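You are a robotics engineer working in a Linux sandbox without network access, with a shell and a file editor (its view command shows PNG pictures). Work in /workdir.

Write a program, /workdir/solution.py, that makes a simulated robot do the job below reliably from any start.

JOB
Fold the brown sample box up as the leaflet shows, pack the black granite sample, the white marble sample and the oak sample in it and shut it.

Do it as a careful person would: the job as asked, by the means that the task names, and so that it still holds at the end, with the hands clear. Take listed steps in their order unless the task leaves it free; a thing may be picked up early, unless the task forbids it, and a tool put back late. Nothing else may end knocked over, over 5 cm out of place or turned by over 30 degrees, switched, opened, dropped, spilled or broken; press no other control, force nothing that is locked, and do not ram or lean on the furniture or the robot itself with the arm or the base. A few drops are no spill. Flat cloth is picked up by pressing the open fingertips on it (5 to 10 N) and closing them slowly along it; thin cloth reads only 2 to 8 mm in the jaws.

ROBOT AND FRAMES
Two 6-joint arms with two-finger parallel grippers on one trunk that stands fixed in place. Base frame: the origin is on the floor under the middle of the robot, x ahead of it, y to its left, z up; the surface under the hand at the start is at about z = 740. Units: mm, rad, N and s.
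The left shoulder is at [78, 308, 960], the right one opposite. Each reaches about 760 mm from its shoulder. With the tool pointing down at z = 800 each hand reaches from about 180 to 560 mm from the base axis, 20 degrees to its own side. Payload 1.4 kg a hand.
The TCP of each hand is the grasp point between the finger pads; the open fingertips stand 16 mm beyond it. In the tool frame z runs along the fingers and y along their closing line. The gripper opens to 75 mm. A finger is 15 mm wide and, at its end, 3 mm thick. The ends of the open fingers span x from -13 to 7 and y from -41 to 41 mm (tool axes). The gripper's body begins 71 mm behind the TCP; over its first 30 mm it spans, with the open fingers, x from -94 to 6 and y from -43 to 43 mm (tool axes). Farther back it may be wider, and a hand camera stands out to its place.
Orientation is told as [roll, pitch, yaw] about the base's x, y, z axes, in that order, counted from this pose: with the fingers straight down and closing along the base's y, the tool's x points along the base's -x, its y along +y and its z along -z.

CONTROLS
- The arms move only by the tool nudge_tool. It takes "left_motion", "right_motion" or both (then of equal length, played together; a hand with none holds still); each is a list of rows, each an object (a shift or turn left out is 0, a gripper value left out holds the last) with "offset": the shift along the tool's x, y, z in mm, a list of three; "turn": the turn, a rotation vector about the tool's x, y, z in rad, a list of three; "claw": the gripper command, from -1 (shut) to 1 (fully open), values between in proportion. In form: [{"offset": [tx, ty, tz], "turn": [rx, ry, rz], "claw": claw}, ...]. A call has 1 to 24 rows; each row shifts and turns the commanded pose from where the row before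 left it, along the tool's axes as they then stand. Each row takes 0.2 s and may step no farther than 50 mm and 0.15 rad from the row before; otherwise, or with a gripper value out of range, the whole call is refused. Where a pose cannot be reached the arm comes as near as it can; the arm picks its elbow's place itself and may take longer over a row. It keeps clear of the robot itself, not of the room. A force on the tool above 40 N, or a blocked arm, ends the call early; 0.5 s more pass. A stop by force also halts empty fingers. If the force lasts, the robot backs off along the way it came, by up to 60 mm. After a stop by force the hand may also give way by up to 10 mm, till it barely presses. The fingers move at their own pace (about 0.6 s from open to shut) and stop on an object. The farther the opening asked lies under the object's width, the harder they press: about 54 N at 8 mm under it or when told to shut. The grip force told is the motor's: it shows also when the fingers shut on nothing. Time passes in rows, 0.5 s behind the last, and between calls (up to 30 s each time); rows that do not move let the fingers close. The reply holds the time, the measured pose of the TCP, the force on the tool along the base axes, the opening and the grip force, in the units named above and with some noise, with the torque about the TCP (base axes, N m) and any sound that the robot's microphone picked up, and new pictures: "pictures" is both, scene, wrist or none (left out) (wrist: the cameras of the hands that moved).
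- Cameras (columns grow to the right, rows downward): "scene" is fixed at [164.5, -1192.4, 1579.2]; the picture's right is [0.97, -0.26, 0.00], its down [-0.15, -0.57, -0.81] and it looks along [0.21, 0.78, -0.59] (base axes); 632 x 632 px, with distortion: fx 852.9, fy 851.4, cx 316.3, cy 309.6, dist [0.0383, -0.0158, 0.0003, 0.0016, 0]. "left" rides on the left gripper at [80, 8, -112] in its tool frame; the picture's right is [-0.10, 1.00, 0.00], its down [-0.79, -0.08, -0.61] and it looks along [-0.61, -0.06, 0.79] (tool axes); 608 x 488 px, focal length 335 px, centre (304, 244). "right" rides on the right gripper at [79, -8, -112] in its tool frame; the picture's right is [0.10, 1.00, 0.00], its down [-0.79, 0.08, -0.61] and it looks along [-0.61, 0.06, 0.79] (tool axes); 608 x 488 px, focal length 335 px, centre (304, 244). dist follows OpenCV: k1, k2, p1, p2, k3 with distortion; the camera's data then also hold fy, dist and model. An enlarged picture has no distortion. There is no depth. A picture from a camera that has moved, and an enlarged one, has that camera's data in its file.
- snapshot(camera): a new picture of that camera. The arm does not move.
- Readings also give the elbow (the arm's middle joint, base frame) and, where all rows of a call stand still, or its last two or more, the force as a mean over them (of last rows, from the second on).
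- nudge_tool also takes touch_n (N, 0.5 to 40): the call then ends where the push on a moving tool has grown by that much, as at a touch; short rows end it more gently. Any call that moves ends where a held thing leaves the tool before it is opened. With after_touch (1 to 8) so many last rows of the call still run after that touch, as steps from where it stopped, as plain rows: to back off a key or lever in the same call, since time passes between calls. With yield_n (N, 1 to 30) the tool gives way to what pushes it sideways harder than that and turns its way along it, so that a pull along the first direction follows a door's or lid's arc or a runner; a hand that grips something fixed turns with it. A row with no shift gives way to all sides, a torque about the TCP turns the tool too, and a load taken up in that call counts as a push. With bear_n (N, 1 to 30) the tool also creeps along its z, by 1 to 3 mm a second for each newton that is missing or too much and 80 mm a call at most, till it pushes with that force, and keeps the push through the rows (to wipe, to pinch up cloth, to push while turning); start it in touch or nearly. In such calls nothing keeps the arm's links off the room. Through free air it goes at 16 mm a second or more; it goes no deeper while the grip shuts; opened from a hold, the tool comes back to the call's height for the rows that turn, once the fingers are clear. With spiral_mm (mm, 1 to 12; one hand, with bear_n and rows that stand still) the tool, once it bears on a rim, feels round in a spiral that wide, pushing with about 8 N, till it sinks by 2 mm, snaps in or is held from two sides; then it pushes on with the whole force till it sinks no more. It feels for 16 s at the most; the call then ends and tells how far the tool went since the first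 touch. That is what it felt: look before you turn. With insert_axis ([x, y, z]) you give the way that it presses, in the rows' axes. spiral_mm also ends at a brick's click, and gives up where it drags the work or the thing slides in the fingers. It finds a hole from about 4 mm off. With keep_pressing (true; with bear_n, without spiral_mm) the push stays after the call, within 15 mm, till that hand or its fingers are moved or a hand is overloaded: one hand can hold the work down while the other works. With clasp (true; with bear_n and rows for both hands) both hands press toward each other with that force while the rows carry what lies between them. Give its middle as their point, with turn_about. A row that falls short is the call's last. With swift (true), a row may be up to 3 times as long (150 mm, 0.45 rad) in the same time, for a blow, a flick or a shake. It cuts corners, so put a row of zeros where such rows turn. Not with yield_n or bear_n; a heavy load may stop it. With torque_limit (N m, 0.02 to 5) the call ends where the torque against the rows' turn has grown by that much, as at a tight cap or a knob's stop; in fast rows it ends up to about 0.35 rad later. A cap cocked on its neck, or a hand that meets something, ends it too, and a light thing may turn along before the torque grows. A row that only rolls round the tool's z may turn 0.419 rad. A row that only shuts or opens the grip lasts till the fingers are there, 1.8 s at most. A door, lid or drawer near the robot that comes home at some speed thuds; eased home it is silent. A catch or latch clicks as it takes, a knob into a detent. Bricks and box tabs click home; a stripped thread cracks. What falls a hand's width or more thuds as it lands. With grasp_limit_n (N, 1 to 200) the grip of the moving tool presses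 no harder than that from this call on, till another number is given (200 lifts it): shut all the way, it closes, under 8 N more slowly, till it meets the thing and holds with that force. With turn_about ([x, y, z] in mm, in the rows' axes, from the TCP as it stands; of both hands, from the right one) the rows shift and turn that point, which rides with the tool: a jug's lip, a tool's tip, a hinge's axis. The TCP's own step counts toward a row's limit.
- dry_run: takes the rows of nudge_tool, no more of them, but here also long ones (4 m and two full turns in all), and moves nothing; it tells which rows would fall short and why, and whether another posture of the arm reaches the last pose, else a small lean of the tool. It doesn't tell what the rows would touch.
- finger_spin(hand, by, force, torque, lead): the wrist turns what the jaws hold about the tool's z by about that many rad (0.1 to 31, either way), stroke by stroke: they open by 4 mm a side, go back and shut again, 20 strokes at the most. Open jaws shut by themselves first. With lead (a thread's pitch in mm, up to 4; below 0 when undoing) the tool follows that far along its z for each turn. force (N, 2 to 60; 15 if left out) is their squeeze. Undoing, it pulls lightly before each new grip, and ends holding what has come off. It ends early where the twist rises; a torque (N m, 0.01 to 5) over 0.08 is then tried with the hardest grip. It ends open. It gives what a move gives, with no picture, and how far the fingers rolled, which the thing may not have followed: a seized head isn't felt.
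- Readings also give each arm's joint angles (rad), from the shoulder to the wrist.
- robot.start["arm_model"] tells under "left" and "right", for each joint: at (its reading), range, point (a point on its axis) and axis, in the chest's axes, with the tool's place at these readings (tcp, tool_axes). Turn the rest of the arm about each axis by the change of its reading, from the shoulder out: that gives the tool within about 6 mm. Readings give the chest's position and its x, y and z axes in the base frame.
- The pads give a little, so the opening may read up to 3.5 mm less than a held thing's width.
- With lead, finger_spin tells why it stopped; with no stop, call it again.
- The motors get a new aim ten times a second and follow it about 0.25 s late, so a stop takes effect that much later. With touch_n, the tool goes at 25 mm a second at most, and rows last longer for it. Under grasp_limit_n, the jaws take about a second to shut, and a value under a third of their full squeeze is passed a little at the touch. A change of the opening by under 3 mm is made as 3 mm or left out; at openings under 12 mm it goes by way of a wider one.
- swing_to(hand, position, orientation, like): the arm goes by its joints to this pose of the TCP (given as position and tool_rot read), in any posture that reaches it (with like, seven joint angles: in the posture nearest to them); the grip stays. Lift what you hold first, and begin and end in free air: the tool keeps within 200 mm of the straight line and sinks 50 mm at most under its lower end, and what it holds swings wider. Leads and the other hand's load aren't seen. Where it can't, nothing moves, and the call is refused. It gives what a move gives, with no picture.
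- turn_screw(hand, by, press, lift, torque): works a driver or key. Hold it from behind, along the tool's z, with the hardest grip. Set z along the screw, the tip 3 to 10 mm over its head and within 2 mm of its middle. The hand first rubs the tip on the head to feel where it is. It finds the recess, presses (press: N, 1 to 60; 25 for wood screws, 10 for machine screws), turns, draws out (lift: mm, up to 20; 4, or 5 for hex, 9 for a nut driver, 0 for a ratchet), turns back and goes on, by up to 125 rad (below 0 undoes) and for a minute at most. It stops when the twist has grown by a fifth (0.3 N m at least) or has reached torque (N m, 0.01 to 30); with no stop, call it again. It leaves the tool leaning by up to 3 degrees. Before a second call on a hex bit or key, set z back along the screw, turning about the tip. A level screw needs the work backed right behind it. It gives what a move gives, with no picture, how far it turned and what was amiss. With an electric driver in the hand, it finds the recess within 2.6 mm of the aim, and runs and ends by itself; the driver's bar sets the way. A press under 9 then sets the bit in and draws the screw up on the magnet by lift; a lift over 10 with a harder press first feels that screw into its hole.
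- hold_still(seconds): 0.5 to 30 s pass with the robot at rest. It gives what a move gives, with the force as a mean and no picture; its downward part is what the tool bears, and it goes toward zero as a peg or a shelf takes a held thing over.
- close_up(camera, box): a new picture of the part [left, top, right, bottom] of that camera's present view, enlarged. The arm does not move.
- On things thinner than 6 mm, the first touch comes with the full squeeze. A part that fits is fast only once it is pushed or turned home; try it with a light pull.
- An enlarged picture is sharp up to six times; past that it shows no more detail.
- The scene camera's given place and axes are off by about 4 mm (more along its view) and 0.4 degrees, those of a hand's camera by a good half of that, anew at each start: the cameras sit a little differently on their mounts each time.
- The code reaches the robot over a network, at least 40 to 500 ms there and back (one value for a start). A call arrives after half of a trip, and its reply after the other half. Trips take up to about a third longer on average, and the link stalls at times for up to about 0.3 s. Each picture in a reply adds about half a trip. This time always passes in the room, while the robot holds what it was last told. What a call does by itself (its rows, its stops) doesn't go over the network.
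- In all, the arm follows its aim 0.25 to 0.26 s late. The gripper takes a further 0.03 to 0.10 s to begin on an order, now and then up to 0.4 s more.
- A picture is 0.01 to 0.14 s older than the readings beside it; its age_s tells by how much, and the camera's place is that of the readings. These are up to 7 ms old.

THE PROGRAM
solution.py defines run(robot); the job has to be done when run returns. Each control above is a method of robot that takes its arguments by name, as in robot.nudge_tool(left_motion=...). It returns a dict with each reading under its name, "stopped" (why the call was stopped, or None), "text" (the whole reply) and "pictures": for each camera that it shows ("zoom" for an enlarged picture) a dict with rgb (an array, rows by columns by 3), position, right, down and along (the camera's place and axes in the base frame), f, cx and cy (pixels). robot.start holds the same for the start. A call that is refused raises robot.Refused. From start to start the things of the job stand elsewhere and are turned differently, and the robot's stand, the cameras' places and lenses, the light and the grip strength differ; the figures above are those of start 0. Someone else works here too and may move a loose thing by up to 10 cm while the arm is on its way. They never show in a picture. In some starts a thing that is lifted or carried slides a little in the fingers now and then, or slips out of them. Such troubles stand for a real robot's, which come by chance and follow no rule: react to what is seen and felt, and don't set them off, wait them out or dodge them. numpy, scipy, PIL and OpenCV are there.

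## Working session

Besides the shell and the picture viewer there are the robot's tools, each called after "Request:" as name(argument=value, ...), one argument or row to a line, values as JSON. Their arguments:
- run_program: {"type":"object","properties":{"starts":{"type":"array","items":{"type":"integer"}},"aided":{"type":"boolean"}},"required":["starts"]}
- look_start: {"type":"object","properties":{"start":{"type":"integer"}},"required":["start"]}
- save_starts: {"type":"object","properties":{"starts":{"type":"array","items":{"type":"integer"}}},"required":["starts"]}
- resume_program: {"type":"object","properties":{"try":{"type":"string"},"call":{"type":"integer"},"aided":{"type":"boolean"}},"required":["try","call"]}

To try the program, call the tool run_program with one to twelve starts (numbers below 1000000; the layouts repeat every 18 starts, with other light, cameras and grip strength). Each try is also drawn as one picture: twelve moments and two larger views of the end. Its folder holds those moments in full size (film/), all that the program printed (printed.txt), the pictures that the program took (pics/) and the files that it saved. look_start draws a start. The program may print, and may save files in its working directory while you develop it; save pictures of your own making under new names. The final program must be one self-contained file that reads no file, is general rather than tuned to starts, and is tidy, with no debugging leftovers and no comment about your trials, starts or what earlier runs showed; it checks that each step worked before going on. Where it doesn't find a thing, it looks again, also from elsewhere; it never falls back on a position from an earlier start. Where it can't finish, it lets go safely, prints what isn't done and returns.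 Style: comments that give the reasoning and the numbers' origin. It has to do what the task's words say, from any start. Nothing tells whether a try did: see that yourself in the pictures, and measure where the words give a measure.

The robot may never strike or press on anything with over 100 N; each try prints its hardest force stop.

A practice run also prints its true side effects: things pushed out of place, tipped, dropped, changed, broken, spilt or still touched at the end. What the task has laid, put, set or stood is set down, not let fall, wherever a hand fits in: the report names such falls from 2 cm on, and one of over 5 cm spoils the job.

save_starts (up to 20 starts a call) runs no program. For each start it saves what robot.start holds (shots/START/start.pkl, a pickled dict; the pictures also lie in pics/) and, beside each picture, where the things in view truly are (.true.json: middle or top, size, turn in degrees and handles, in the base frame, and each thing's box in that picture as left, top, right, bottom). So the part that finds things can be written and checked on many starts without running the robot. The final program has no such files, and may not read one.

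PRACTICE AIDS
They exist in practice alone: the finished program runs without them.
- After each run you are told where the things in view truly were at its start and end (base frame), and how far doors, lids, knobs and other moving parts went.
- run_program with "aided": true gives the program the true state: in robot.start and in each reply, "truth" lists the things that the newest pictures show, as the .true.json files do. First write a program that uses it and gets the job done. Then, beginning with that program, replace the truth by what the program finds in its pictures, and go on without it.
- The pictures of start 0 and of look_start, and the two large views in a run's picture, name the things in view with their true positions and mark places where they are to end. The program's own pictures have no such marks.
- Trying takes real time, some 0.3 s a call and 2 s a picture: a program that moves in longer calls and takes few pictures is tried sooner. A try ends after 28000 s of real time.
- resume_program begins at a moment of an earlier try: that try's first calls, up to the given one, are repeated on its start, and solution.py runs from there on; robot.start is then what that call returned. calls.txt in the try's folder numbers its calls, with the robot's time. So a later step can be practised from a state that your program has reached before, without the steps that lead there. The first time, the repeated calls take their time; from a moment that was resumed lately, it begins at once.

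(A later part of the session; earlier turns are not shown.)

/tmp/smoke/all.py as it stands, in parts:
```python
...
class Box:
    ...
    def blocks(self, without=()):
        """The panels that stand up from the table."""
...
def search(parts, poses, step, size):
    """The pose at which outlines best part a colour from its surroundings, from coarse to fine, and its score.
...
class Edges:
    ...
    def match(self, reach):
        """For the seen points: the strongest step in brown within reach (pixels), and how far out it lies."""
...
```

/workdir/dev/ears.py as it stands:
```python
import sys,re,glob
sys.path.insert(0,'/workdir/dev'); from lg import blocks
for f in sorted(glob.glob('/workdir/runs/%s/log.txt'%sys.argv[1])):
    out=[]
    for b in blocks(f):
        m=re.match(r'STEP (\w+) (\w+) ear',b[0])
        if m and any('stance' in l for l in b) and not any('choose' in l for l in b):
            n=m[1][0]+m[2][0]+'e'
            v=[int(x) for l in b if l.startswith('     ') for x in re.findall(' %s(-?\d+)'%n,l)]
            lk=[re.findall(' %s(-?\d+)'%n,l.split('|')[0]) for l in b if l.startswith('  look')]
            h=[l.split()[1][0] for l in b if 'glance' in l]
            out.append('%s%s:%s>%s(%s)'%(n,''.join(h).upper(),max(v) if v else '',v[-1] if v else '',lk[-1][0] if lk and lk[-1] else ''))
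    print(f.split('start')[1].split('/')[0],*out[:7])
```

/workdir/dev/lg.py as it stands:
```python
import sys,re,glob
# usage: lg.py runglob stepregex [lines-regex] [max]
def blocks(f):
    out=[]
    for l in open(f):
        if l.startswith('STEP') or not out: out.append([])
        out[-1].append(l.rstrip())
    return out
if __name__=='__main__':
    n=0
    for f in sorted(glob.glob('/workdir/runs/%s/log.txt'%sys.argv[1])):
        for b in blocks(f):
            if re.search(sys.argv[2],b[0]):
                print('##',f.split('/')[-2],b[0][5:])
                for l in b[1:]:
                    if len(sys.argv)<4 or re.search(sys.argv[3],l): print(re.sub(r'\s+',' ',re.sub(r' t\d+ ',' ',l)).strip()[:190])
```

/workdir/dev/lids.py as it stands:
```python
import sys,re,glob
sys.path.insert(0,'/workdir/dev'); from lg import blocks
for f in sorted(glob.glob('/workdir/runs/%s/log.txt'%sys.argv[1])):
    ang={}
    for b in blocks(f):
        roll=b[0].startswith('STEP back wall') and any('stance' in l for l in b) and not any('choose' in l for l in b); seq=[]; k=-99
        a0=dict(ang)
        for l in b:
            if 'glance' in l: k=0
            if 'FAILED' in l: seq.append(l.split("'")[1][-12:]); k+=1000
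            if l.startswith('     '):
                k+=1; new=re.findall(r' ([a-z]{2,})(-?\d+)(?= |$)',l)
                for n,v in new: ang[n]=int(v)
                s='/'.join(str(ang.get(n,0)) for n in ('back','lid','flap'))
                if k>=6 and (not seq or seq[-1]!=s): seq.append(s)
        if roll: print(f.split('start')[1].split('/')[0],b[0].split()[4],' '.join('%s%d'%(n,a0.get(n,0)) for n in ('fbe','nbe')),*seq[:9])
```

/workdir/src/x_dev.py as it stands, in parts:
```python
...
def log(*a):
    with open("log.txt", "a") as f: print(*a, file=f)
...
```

```bash
cd /workdir; python3 dev/lids.py '077_*' | cut -c1-130; python3 dev/ears.py '077_*' 2>/dev/null | cut -c1-100; python3 dev/lg.py '077_start82' 'near wing' | cut -c1-170 | head -50
```

```text
72 547 fbe92 nbe90 0/0/94 0/12/50 0/0/54 0/0/50 16/0/50 16/12/50 16/17/50 16/4/50 40/4/50
73 509 fbe91 nbe89 0/0/93 0/12/50 0/1/52 0/1/50 15/1/50 15/11/50 15/15/50 15/2/50 40/2/50
76 503 fbe77 nbe94 0/0/89 0/43/41 0/17/51 0/17/47 3/17/47 3/76/47 3/38/47 3/29/45 2/29/42
76 538 fbe85 nbe94 4/1/94 4/38/38 4/14/47 8/14/47 8/73/47 8/86/61 8/29/108 4/29/56
76 563 fbe85 nbe94 4/0/95 4/37/41 4/14/49 7/14/49 7/73/49 7/86/65 7/27/108 4/29/58
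76 612 fbe85 nbe94 4/1/93 4/34/39 4/13/46 9/13/46 9/70/49 9/85/62 9/29/106 9/29/59
76 637 fbe85 nbe94 4/1/94 4/35/40 4/13/46 8/13/46 8/71/48 8/86/64 8/28/105 4/29/59
76 667 fbe85 nbe94 4/1/93 4/35/39 4/13/47 8/13/47 8/71/50 8/86/63 8/27/108 4/29/61
77 795 fbe93 nbe90 0/0/93 0/11/47 0/0/51 0/0/49 16/0/49 16/11/49 16/16/49 16/3/49 40/3/49
79 552 fbe93 nbe93 0/0/92 0/12/49 0/0/54 0/0/48 16/0/48 16/12/48 16/14/26 16/0/38 40/0/38
80 593 fbe89 nbe91 0/0/92 45/11/48 45/1/51 45/1/49 16/1/49 73/12/49 90/14/41 90/0/41 40/0/41
81 553 fbe88 nbe90 0/0/93 45/11/48 45/0/52 45/0/49 16/0/49 73/11/49 90/16/49 90/4/49 40/4/49
86 696 fbe86 nbe89 0/0/93 0/11/48 0/1/51 0/0/49 16/0/49 16/11/49 90/17/49 90/4/49 40/4/49
87 515 fbe87 nbe92 0/0/94 0/12/49 0/0/54 0/0/50 16/0/50 16/11/50 16/17/50 16/4/50 40/4/50
88 531 fbe88 nbe93 0/0/92 44/12/50 44/0/53 44/0/48 15/0/48 73/11/48 91/17/48 91/4/48 40/4/48
96 661 fbe90 nbe92 0/0/93 0/11/47 0/0/51 0/0/50 17/0/50 17/11/50 17/16/50 17/4/50 40/4/50
72 fbeR:163>92(90) nbeR:160>90(91) ffeL:159>89(87) nfeL:157>88(92)
73 fbeR:164>92(92) nbeR:159>90(92) ffeL:157>88(88) nfeL:159>90(89)
76 fbeR:151>85(84) nbeL:168>95(94) ffeL:155>87(87) nfeL:159>90(91)
77 fbeR:149>84(83) fbeR:160>93(92) nbeR:160>90(90) ffeL:159>90(91) nfeL:161>91(92)
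79 fbeR:147>82(83) fbeR:161>93(92) nbeR:165>93(92) ffeL:152>77(78) nfeL:156>88(95)
80 fbeR:159>89(88) nbeR:162>91(90) ffeL:158>89(93) nfeL:159>89(90)
81 fbeR:156>88(89) nbeR:161>91(90) ffeL:153>86(87) nfeL:160>90(92)
82 fbeR:161>91(91) nbeR:162>92(93) ffeL:155>88(87) nfeL:162>92(93)
86 fbeR:154>86(86) nbeR:158>89(90) ffeL:154>86(86) nfeL:164>92(93)
87 fbeR:154>87(87) nbeR:163>92(93) ffeL:155>88(88) nfeL:159>90(93)
88 fbeR:156>88(87) nbeL:166>93(93) ffeL:152>85(85) nfeL:163>92(93)
96 fbeR:150>85(83) fbeR:153>90(89) nbeR:162>92(91) ffeL:155>88(87) nfeR:163>92(94)
## 077_start82 near wing call 433 t862
choose right 0 [ 0. 0. -1. -44.]
435 r(-100,-203,74.4) e(1,2,1) w60.4 g0 F-1
glance r [-1.4 0.2 -0.3] 0.98
437 r(-102,-204,8.6) e(-1,1,0) w60.4 g0 F3
438 r(-102,-204,0.8) e(-0,1,3) w60.4 g0 F7
439 r(-101,-207,-0.5) e(1,-2,-0) w51.8 g9 F22
440 r(-78,-205,4.3) e(14,1,-13) w10.8 g0 F18
441 r(-110,-204,1.6) e(-4,2,2) w61.2 g0 F3
442 r(-105,-208,74.0) e(1,-2,-1) w61.2 g0 F-2
445 r(-118,-95,184.5) e(-2,-1,1) w75.0 g0 F-2
look 446 rr [0.98, 0.97] [ 343.2 -197.7 7.9] nw0 | err [0.1 0.7 0.5] cpu0.5
## 077_start82 near wing call 446 t888 setbacks 1
choose right 3 [ 15. 0. -1. -44.]
448 r(-103,-218,73.0) e(-2,2,-1) w62.0 g0 F2
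glance r [-1. 0.9 -0.1] 0.95
450 r(-104,-220,8.8) e(-3,-0,0) w62.0 g0 F3
451 r(-103,-218,0.6) e(-2,1,3) w61.8 g0 F9
452 r(-102,-221,-0.4) e(2,-3,0) w51.0 g10 F23
453 r(-79,-221,3.6) e(13,0,-13) w8.4 g0 F17 box(-2,-3,-0)^0
454 r(-110,-220,1.5) e(-3,1,2) w61.1 g0 F2 box(-3,-3,-0)^0
455 r(-103,-223,74.5) e(4,-2,-0) w61.2 g0 F-3 box(-3,-3,-0)^0
458 l(-32,-41,67.1) e(2,3,-5) w75.0 g0 F2 box(-3,-3,-0)^0
look 459 rl [0.98, 0.95] [ 340.8 -200.1 7.1] nw0 | err [ 0.7 0.4 -0.3] cpu0.8
## 077_start82 near wing call 459 t912 setbacks 2
choose right 3 [ 0. 0. -1. -44.]
461 l(151,330,120.8) e(150,-254,-39) w75.0 g0 F-1
462 l(0,583,158.5) e(-2,-1,-1) w75.0 g0 F0
464 r(-100,-206,72.9) e(-2,-1,-1) w67.2 g0 F-1
glance r [-1.3 2.7 0.3] 0.97
466 r(-98,-206,8.4) e(1,-1,0) w67.2 g0 F3 box(0,-3,-0)^0
467 r(-99,-205,0.5) e(-0,-0,3) w67.2 g0 F8 box(0,-3,-0)^0
468 r(-98,-208,-0.6) e(0,-3,0) w58.5 g10 F23 box(-1,-3,-1)^0
469 r(-74,-208,4.7) e(13,1,-13) w11.5 g0 F16 box(-2,-5,-1)^0
470 r(-107,-206,1.4) e(-4,2,2) w67.4 g0 F4 box(-2,-4,-1)^0
471 r(-101,-209,75.7) e(2,-1,1) w67.5 g0 F-4 box(-2,-4,-1)^0
474 r(-114,-110,193.8) e(-3,-2,0) w75.0 g0 F-3 box(-2,-4,-1)^0
look 475 rr [0.98, 0.97] [ 337.2 -201.2 6.9] nw0 | err [-0.8 0.2 0.5] cpu0.5
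## 077_start82 near wing call 475 t944 setbacks 3
choose right 2 [-15. 0. -1. -44.]
choose right 2 [-15. 0. -1. -44.]
site [ 337.2 -201.2 6.9] [317.2 -71.2 16.9] [0, 0] [0, 18, 0]
choose right 1 ('far side', 0.5, -30, 0, 1)
477 r(-13,-109,145.0) e(-105,-79,69) w40.0 g0 F-1
478 r(92,-31,75.5) e(-0,-1,-1) w40.0 g0 F1
glance r [ 0.5 1. -0.3] 0.84
480 r(87,-33,21.2) e(-5,-3,-0) w40.0 g0 F3
481 r(88,-32,17.9) e(-3,-2,-4) w2.6 g14 F1
482 r(86,119,21.2) e(-4,2,-0) w2.6 g14 F0 box(-12,133,10)^1
483 r(86,119,21.1) e(-4,2,-0) w39.6 g0 F1 box(-12,133,10)^0
```

```bash
cd /workdir; cat > dev/pry.py <<'E'
import sys,re,glob,collections,numpy as np
sys.path.insert(0,'/workdir/dev'); from lg import blocks
rows=[]
for f in sorted(glob.glob('/workdir/runs/%s/log.txt'%sys.argv[1])):
    for b in blocks(f):
        m=re.match(r'STEP (far side|near side|far wing|near wing|flap|top) call (\d+)',b[0])
        g=[i for i,l in enumerate(b) if 'glance' in l]
        ch=[l for l in b if 'choose' in l]
        if not m or not g or "'" in ch[-1] or len(b)<g[0]+6: continue
        opt=[float(x) for x in re.findall(r'-?[\d.]+',ch[-1].split('[')[1])]
        if len(opt)!=4: continue
        X=[re.search(r' ([lr])\((.*?)\) e\((.*?)\) w([\d.-]+) g(-?\d+) F(-?\d+)',l) for l in b[g[0]+1:g[0]+5]]
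        if not all(X) or float(X[2][6])-float(X[0][6])<12 : continue
        lk=[l for l in b if l.startswith('  look')]
        if not lk: continue
        n={'far side':'fs','near side':'ns','far wing':'fw','near wing':'nw'}.get(m[1],m[1])
        a=re.search(r' %s(-?\d+)'%n,lk[-1].split('|')[0])
        if not a or int(a[1])>45 or int(X[2][5])<8 and float(X[0][4])>74: continue
        v=lambda i,k:[float(x) for x in X[i][k].split(',')]
        rows.append(dict(run=f.split('/')[-2][:3]+'_'+f.split('start')[1].split('/')[0],call=m[2],n=n,h=X[0][1],v=opt[0],tilt=opt[1],flip=opt[2],ok=int(a[1])>4,a=int(a[1]),w0=float(X[0][4]),w=float(X[2][4]),g=int(X[2][5]),F0=int(X[0][6]),F=int(X[2][6]),z1=v(1,2)[2],z=v(2,2)[2],w3=float(X[3][4]),e2=v(2,3),e3=v(3,3),sb=int((re.findall(r'setbacks (\d+)',b[0]) or [0])[0])))
if __name__=='__main__':
    for key in (('n','h','flip'),('sb',),('g',),('tilt',)):
        d=collections.defaultdict(list)
        for r in rows: d[tuple(r[k] for k in key)].append(r['ok'])
        print(key,' '.join('%s:%d/%d'%(','.join(str(x).replace('.0','') for x in k),sum(v),len(v)) for k,v in sorted(d.items())))
    for r in rows:
        if r['n'] in sys.argv[2:]: print(*[('%g'%r[k] if isinstance(r[k],float) else r[k]) for k in ('run','n','h','flip','tilt','w0','w','g','F','z1','z','w3','a')],end=' | ')
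E
python3 dev/pry.py '07[367]_*' nw
```

```text
('n', 'h', 'flip') flap,r,-1:28/29 fs,l,-1:2/2 fs,l,1:1/2 fs,r,-1:37/44 fs,r,1:12/14 fw,r,-1:11/14 fw,r,1:29/41 ns,l,-1:4/4 ns,r,-1:5/5 ns,r,1:41/53 nw,r,-1:18/38 nw,r,1:13/21 top,l,1:5/5 top,r,1:27/27
('sb',) 0:181/218 1:32/48 2:15/20 3:0/5 4:3/5 5:2/3
('g',) 5:3/3 6:5/9 7:7/8 8:28/39 9:32/40 10:29/42 11:22/33 12:35/40 13:21/27 14:26/32 15:19/20 16:4/4 20:2/2
('tilt',) -15:2/2 -10:8/10 -5:38/40 0:141/187 5:41/52 10:1/5 15:2/3
073_36 nw r -1 15 61.9 52 8 24 1.6 0.8 8.6 -1 | 073_36 nw r -1 10 61.9 53 11 22 0.9 0.6 13.8 4 | 073_36 nw r -1 15 67.6 57.7 9 23 1.2 0.5 34.3 24 | 073_38 nw r 1 5 61 51.5 10 24 1.4 1 34.2 18 | 073_41 nw r -1 0 62.1 53.1 10 22 2.4 2.2 8.5 0 | 073_41 nw r -1 0 62.1 51.1 8 24 1.8 1.3 34.5 17 | 073_45 nw r 1 0 61.9 51.1 9 21 0.5 -0.5 8 -1 | 073_45 nw r 1 0 61.2 50 10 20 0.7 -0.1 7.3 8 | 073_45 nw r 1 0 61.6 53.2 8 24 0.2 -0.5 34.3 27 | 073_47 nw r 1 0 61.1 51.1 11 21 0.5 0.4 35.3 18 | 073_48 nw r 1 0 61.7 52.7 10 19 -0.1 -0.9 34.7 19 | 073_49 nw r 1 5 60.9 51.5 9 24 1.7 -0 35 19 | 073_49 nw r 1 0 74.8 61.8 9 17 1.5 1.1 39.4 42 | 073_53 nw r -1 0 61.9 51.3 10 23 2.4 1.6 34.7 20 | 076_55 nw r 1 0 62.1 48.6 14 22 1.9 2 34.5 20 | 076_55 nw r 1 0 74.6 63.9 8 19 1.8 2 42.7 42 | 076_57 nw r -1 0 61.6 52.6 9 20 0.3 0.4 9.6 0 | 076_57 nw r -1 0 62 53.6 11 24 0.3 -0.1 11.6 2 | 076_57 nw r -1 0 68 58.2 10 22 0.3 0.3 34.8 24 | 076_58 nw r -1 0 61.9 52.4 14 26 1.2 -1.1 35 19 | 076_60 nw r 1 5 62.1 50.6 8 23 1 -1 10.8 0 | 076_60 nw r 1 0 62.1 48.8 10 24 1.1 -1.5 6.9 0 | 076_60 nw r 1 0 68.1 58 9 17 1 -0.4 35.2 24 | 076_62 nw r 1 5 61.5 50 9 21 1.9 1.7 10.4 0 | 076_62 nw r 1 5 61.9 50.2 8 21 1.9 1.6 4.9 0 | 076_64 nw r 1 0 62 51.5 10 22 1.1 -0.5 6.6 1 | 076_64 nw r -1 0 61.6 55 6 23 1 -0.7 34.7 18 | 076_69 nw r 1 0 61.4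 52.1 15 22 -0.9 -1.3 35.9 19 | 076_78 nw r 1 5 62.1 52.2 8 21 0.8 -0.5 9.3 0 | 076_78 nw r 1 5 61.8 57.3 6 24 0.5 -2.2 11.7 0 | 076_78 nw r 1 0 68.1 58.8 7 21 0.5 -1.2 25.8 19 | 077_72 nw r -1 5 61.8 52.5 14 22 2.4 2.1 34.6 20 | 077_73 nw r -1 -5 62 51.7 13 22 1.5 0.9 34.3 20 | 077_76 nw r -1 0 61.8 52.2 16 24 1.4 0.9 34.8 22 | 077_77 nw r -1 0 61.3 53.2 9 23 1.9 1.9 10.5 1 | 077_77 nw r -1 0 61.8 54.8 6 22 2.1 2.2 11.3 0 | 077_77 nw r -1 0 67.8 56.7 14 19 2.3 2.1 13.2 0 | 077_77 nw r -1 0 68 58.3 11 23 2 2 18.1 4 | 077_77 nw r -1 0 62.1 51.8 11 20 2.2 1.6 34.8 18 | 077_79 nw r -1 0 61.4 52.2 8 22 0.9 0.2 16.3 22 | 077_80 nw r -1 0 61.6 52.2 8 22 1.6 1.9 8.2 0 | 077_80 nw r -1 0 61.8 53.9 5 22 1.8 1.5 11.5 6 | 077_80 nw r -1 0 67 59.8 11 22 1.8 1.6 35.9 30 | 077_81 nw r -1 0 61.6 53.6 13 22 0.8 -0.1 16 3 | 077_81 nw r -1 0 61 54 8 20 0.8 0.1 13.9 2 | 077_81 nw r -1 0 68 59.2 10 22 0.6 -0.2 13 25 | 077_82 nw r -1 0 60.4 51.8 9 22 0.8 -0.5 10.8 0 | 077_82 nw r -1 0 62 51 10 23 0.6 -0.4 8.4 0 | 077_82 nw r -1 0 67.2 58.5 10 23 0.5 -0.6 11.5 0 | 077_82 nw r -1 0 67.6 58.4 6 22 0.6 -0.6 12.7 0 | 077_82 nw r -1 0 62 51.6 10 19 0.7 -0.5 10.8 0 | 077_82 nw r -1 0 61.9 49.7 11 16 1.1 0.4 7 0 | 077_86 nw r -1 -10 61.9 46.9 10 20 2.3 0.9 35 18 | 077_87 nw r -1 5 61.8 51.9 11 22 0.9 0.6 6.9 0 | 077_87 nw r -1 0 61.5 53.4 6 24 0.4 0.2 21.6 13 | 077_87 nw r -1 5 74.7 64.8 9 17 0.7 0.9 39.6 42 | 077_88 nw r 1 0 61.6 52.6 11 23 1.3 1.3 29.9 22 | 077_96 nw r -1 10 61.7 51.8 13 22 0.9 0.3 11.2 0 | 077_96 nw r -1 5 61.7 54.5 9 22 0.2 -0.9 34.6 20 | 
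```

```bash
cd /workdir
python3 dev/lg.py '077_start86' 'lid' | cut -c1-150 | head -22; python3 dev/lg.py '077_start86' 'wing' 'look' | cut -c1-130 | grep -v '^##' | tail -8; python3 dev/lg.py '077_start77' 'oak' 'sample|FAIL' | cut -c1-130 | head -16; grep -n "fbe" runs/077_start76/log.txt | sed -n 4,8p | cut -c1-150
```

```text
## 077_start86 lid call 772 t1339
choose right 0 (0, -1)
choose left 0 (0, 1)
774 l(2,159,71.6) e(2,0,-0) w75.0 g0 F-3 box(-5,-2,0)^0
776 r(-3,-274,113.7) e(-3,1,-3) w0.0 g43 F3 box(-5,-2,0)^0
glance l [-0.9 0.7 -0.3] 0.98
778 r(7,10,111.0) e(7,3,28) w0.0 g43 F12 back91 lid42 fbe91 nw79 box(3,31,1)^0
FAILED Failed("the lid doesn't come down") ['do_step', 'shut_lid']
782 r(-34,-166,234.1) e(-1,4,0) w75.0 g0 F-3 lid19 box(3,55,-2)^0
785 r(-54,-231,242.3) e(-2,2,-2) w75.0 g0 F3 fbe86 box(3,55,-2)^0
788 l(-87,-12,231.6) e(-0,1,0) w75.0 g0 F0 back44 box(3,55,-2)^0
791 l(-4,66,176.1) e(-0,-0,-3) w75.0 g0 F1 box(3,55,-2)^0
796 r(-35,-158,228.3) e(-1,0,-4) w75.0 g0 F-3 box(3,55,-2)^0
look 797 lrr [0.85, 1.0, 0.92] [381.2 79.2 0.1] back44 lid19 flap52 | err [1.8 0.7 0.7] flap3 cpu5.5
## 077_start86 lid call 797 t1435 setbacks 1
choose right 3 (0, -1)
choose left 2 (0, 1)
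799 l(-2,157,71.5) e(-2,-2,-0) w75.0 g0 F1
801 r(-2,-242,149.4) e(-2,-3,-4) w0.0 g43 F2
805 l(-10,44,90.8) e(-3,4,-4) w75.0 g0 F-1
808 l(-27,85,182.9) e(-1,2,-4) w75.0 g0 F0
811 l(3,16,104.4) e(-3,-2,-3) w75.0 g0 F1
look 556 rl [0.98, 0.98] [409.8 -34. 2.9] fw1 | err [ 1.4 1.4 -0.4] cpu0.5
look 571 rl [0.97, 0.92] [415.6 -33.9 4.9] fw10 | err [1.2 1.6 0.5] cpu0.5
look 586 rr [0.98, 0.98] [412.5 -36.8 4.4] fw26 | err [3.1 0.7 0. ] cpu0.5
look 600 rr [0.96, 0.97] [416.8 -36. 6. ] fw87 | err [ 2.3 1.4 -0.3] cpu0.4
look 614 ll [0.91, 0.99] [404.2 -3.7 -0.6] | err [-0.2 0.8 0. ] cpu0.8
look 627 rr [0.99, 0.98] [405.2 -3.5 -0.4] nw18 | err [ 0.7 -0.1 0.3] cpu0.4
look 640 rl [0.98, 0.98] [405.3 -1.4 0.9] nw46 | err [-0.1 1. 0.5] cpu0.4
look 654 rl [0.99, 0.97] [403.8 -1.1 0.1] nw81 | err [ 0.4 1.4 -0.3] cpu0.4
## 077_start77 oak sample call 885 t1609
sample oak [554. 189.8 113. ] ([569.0, 175.0, 762.0], 114.0)
FAILED Failed('the oak sample has slipped out') ['do_step', 'pack']
## 077_start77 oak sample call 905 t1636 setbacks 1
sample oak [529.6 106.2 109.5] ([539.0, 95.0, 758.0], 112.0)
sample oak None ([539.0, 95.0, 758.0], 112.0)
FAILED Moved() ['do_step', 'pack']
## 077_start77 oak sample call 914 t1652 setbacks 2
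sample oak [529.6 106.2 109.5] ([539.0, 95.0, 758.0], 112.0)
sample oak None ([539.0, 95.0, 758.0], 112.0)
FAILED Moved() ['do_step', 'pack']
## 077_start77 oak sample call 923 t1665 setbacks 3
sample oak None ([539.0, 95.0, 758.0], 112.0)
sample oak [528. 102.8 113. ] ([539.0, 95.0, 758.0], 112.0)
sample oak None ([539.0, 95.0, 758.0], 112.0)
FAILED Moved() ['do_step', 'pack']
101:     135 t248 hold_ r(79,-15,9.3) e(7,1,6) w7.5 g7 F16 ffe-4 fbe-5
102:     136 t251  r(113,-15,1.1) e(6,2,1) w74.8 g0 F5 fs82 ffe-1 fbe-1
172:     211 t388  r(61,-69,24.7) e(-14,-23,3) w0.0 g42 F2 fs80 fbe117
173:     212 t392  r(74,-48,21.0) e(-1,-2,-1) w0.0 g42 F0 fs77 fbe151
174:     213 t394  r(65,-106,22.5) e(-1,-2,-1) w0.0 g42 F-2 fbe85
```

```bash
cd /workdir && wc -l src/*.py && cat mk.sh && cat dev/e.py
```

```text
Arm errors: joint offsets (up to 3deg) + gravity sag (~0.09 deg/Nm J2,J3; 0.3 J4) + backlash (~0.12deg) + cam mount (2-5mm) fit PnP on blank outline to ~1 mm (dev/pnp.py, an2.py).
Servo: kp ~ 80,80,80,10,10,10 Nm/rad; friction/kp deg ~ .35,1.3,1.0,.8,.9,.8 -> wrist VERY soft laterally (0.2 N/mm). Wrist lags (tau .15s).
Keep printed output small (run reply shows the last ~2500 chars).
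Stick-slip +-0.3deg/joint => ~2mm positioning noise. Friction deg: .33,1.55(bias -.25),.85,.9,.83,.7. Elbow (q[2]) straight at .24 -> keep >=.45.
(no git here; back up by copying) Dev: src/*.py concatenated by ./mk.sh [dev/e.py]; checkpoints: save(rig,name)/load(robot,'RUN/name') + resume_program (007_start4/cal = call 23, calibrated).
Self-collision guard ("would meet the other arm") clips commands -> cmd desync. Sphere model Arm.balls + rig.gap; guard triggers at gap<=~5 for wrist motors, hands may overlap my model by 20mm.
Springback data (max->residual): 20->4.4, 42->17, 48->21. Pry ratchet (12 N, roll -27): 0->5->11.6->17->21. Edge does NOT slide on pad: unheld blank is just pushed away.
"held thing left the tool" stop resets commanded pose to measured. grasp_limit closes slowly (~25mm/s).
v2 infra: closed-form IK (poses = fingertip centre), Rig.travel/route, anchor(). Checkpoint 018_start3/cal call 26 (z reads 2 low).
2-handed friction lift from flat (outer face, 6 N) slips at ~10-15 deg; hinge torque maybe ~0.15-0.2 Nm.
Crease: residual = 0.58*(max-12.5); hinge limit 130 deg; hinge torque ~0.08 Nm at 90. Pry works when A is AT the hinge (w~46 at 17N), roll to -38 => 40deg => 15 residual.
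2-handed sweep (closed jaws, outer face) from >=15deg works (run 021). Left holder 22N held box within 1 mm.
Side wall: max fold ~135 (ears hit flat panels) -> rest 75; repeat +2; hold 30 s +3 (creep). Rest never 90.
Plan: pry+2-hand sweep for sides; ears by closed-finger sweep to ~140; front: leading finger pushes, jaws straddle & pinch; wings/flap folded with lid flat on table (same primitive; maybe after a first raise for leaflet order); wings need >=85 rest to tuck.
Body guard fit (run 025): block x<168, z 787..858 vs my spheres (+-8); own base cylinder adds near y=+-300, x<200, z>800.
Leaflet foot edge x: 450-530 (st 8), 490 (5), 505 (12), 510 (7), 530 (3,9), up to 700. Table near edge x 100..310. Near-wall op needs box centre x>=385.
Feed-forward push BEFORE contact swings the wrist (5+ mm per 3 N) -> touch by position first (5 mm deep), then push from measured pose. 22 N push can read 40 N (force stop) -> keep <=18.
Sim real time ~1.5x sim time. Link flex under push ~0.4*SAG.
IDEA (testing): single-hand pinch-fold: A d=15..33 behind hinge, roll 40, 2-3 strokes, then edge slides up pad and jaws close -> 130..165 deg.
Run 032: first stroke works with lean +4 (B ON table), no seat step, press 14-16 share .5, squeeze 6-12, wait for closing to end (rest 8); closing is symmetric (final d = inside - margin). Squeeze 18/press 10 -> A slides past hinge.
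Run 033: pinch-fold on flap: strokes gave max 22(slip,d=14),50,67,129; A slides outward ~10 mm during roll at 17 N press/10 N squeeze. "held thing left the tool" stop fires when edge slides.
Run 034: SINGLE-HAND stroke() WORKS: flap 2 strokes -> 141 (rest 78); side 3 strokes -> 135 (rest 72). Edge slides on pad when rel angle >~34 (mu~0.6). First stroke needs tilt<=10..15 (far edge x<=500). ckpt 034_start16/farside call 101.
Run 035: flap reaches >=160 (d=36 too big: B slips past edge -> use d<=30). Ear sweep works (138-153 -> rest 75-84) but lowers side rest by ~8 and can jam if side is pushed past 90 (push far out/low). A stop seems to reset BOTH hands' commands.
    77 src/a_geo.py
   188 src/b_arm.py
   184 src/c_rig.py
    79 src/d_box.py
   240 src/e_vis.py
   153 src/f_survey.py
    93 src/g_room.py
   128 src/h_track.py
    95 src/k_stance.py
    87 src/l_site.py
   461 src/m_moves.py
    85 src/n_pack.py
   128 src/w_flow.py
   156 src/x_dev.py
  2154 total
#!/bin/bash
cd /workdir; cat src/[a-w]_*.py src/x_dev.py ${1:-dev/e.py} > solution.py; python3 -c "import ast;ast.parse(open('solution.py').read())"
def run(robot):
    global PATIENCE
    PATIENCE = 6
    Dev.stop = lambda what: Dev.t > 1900
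    dev_run(robot)
```

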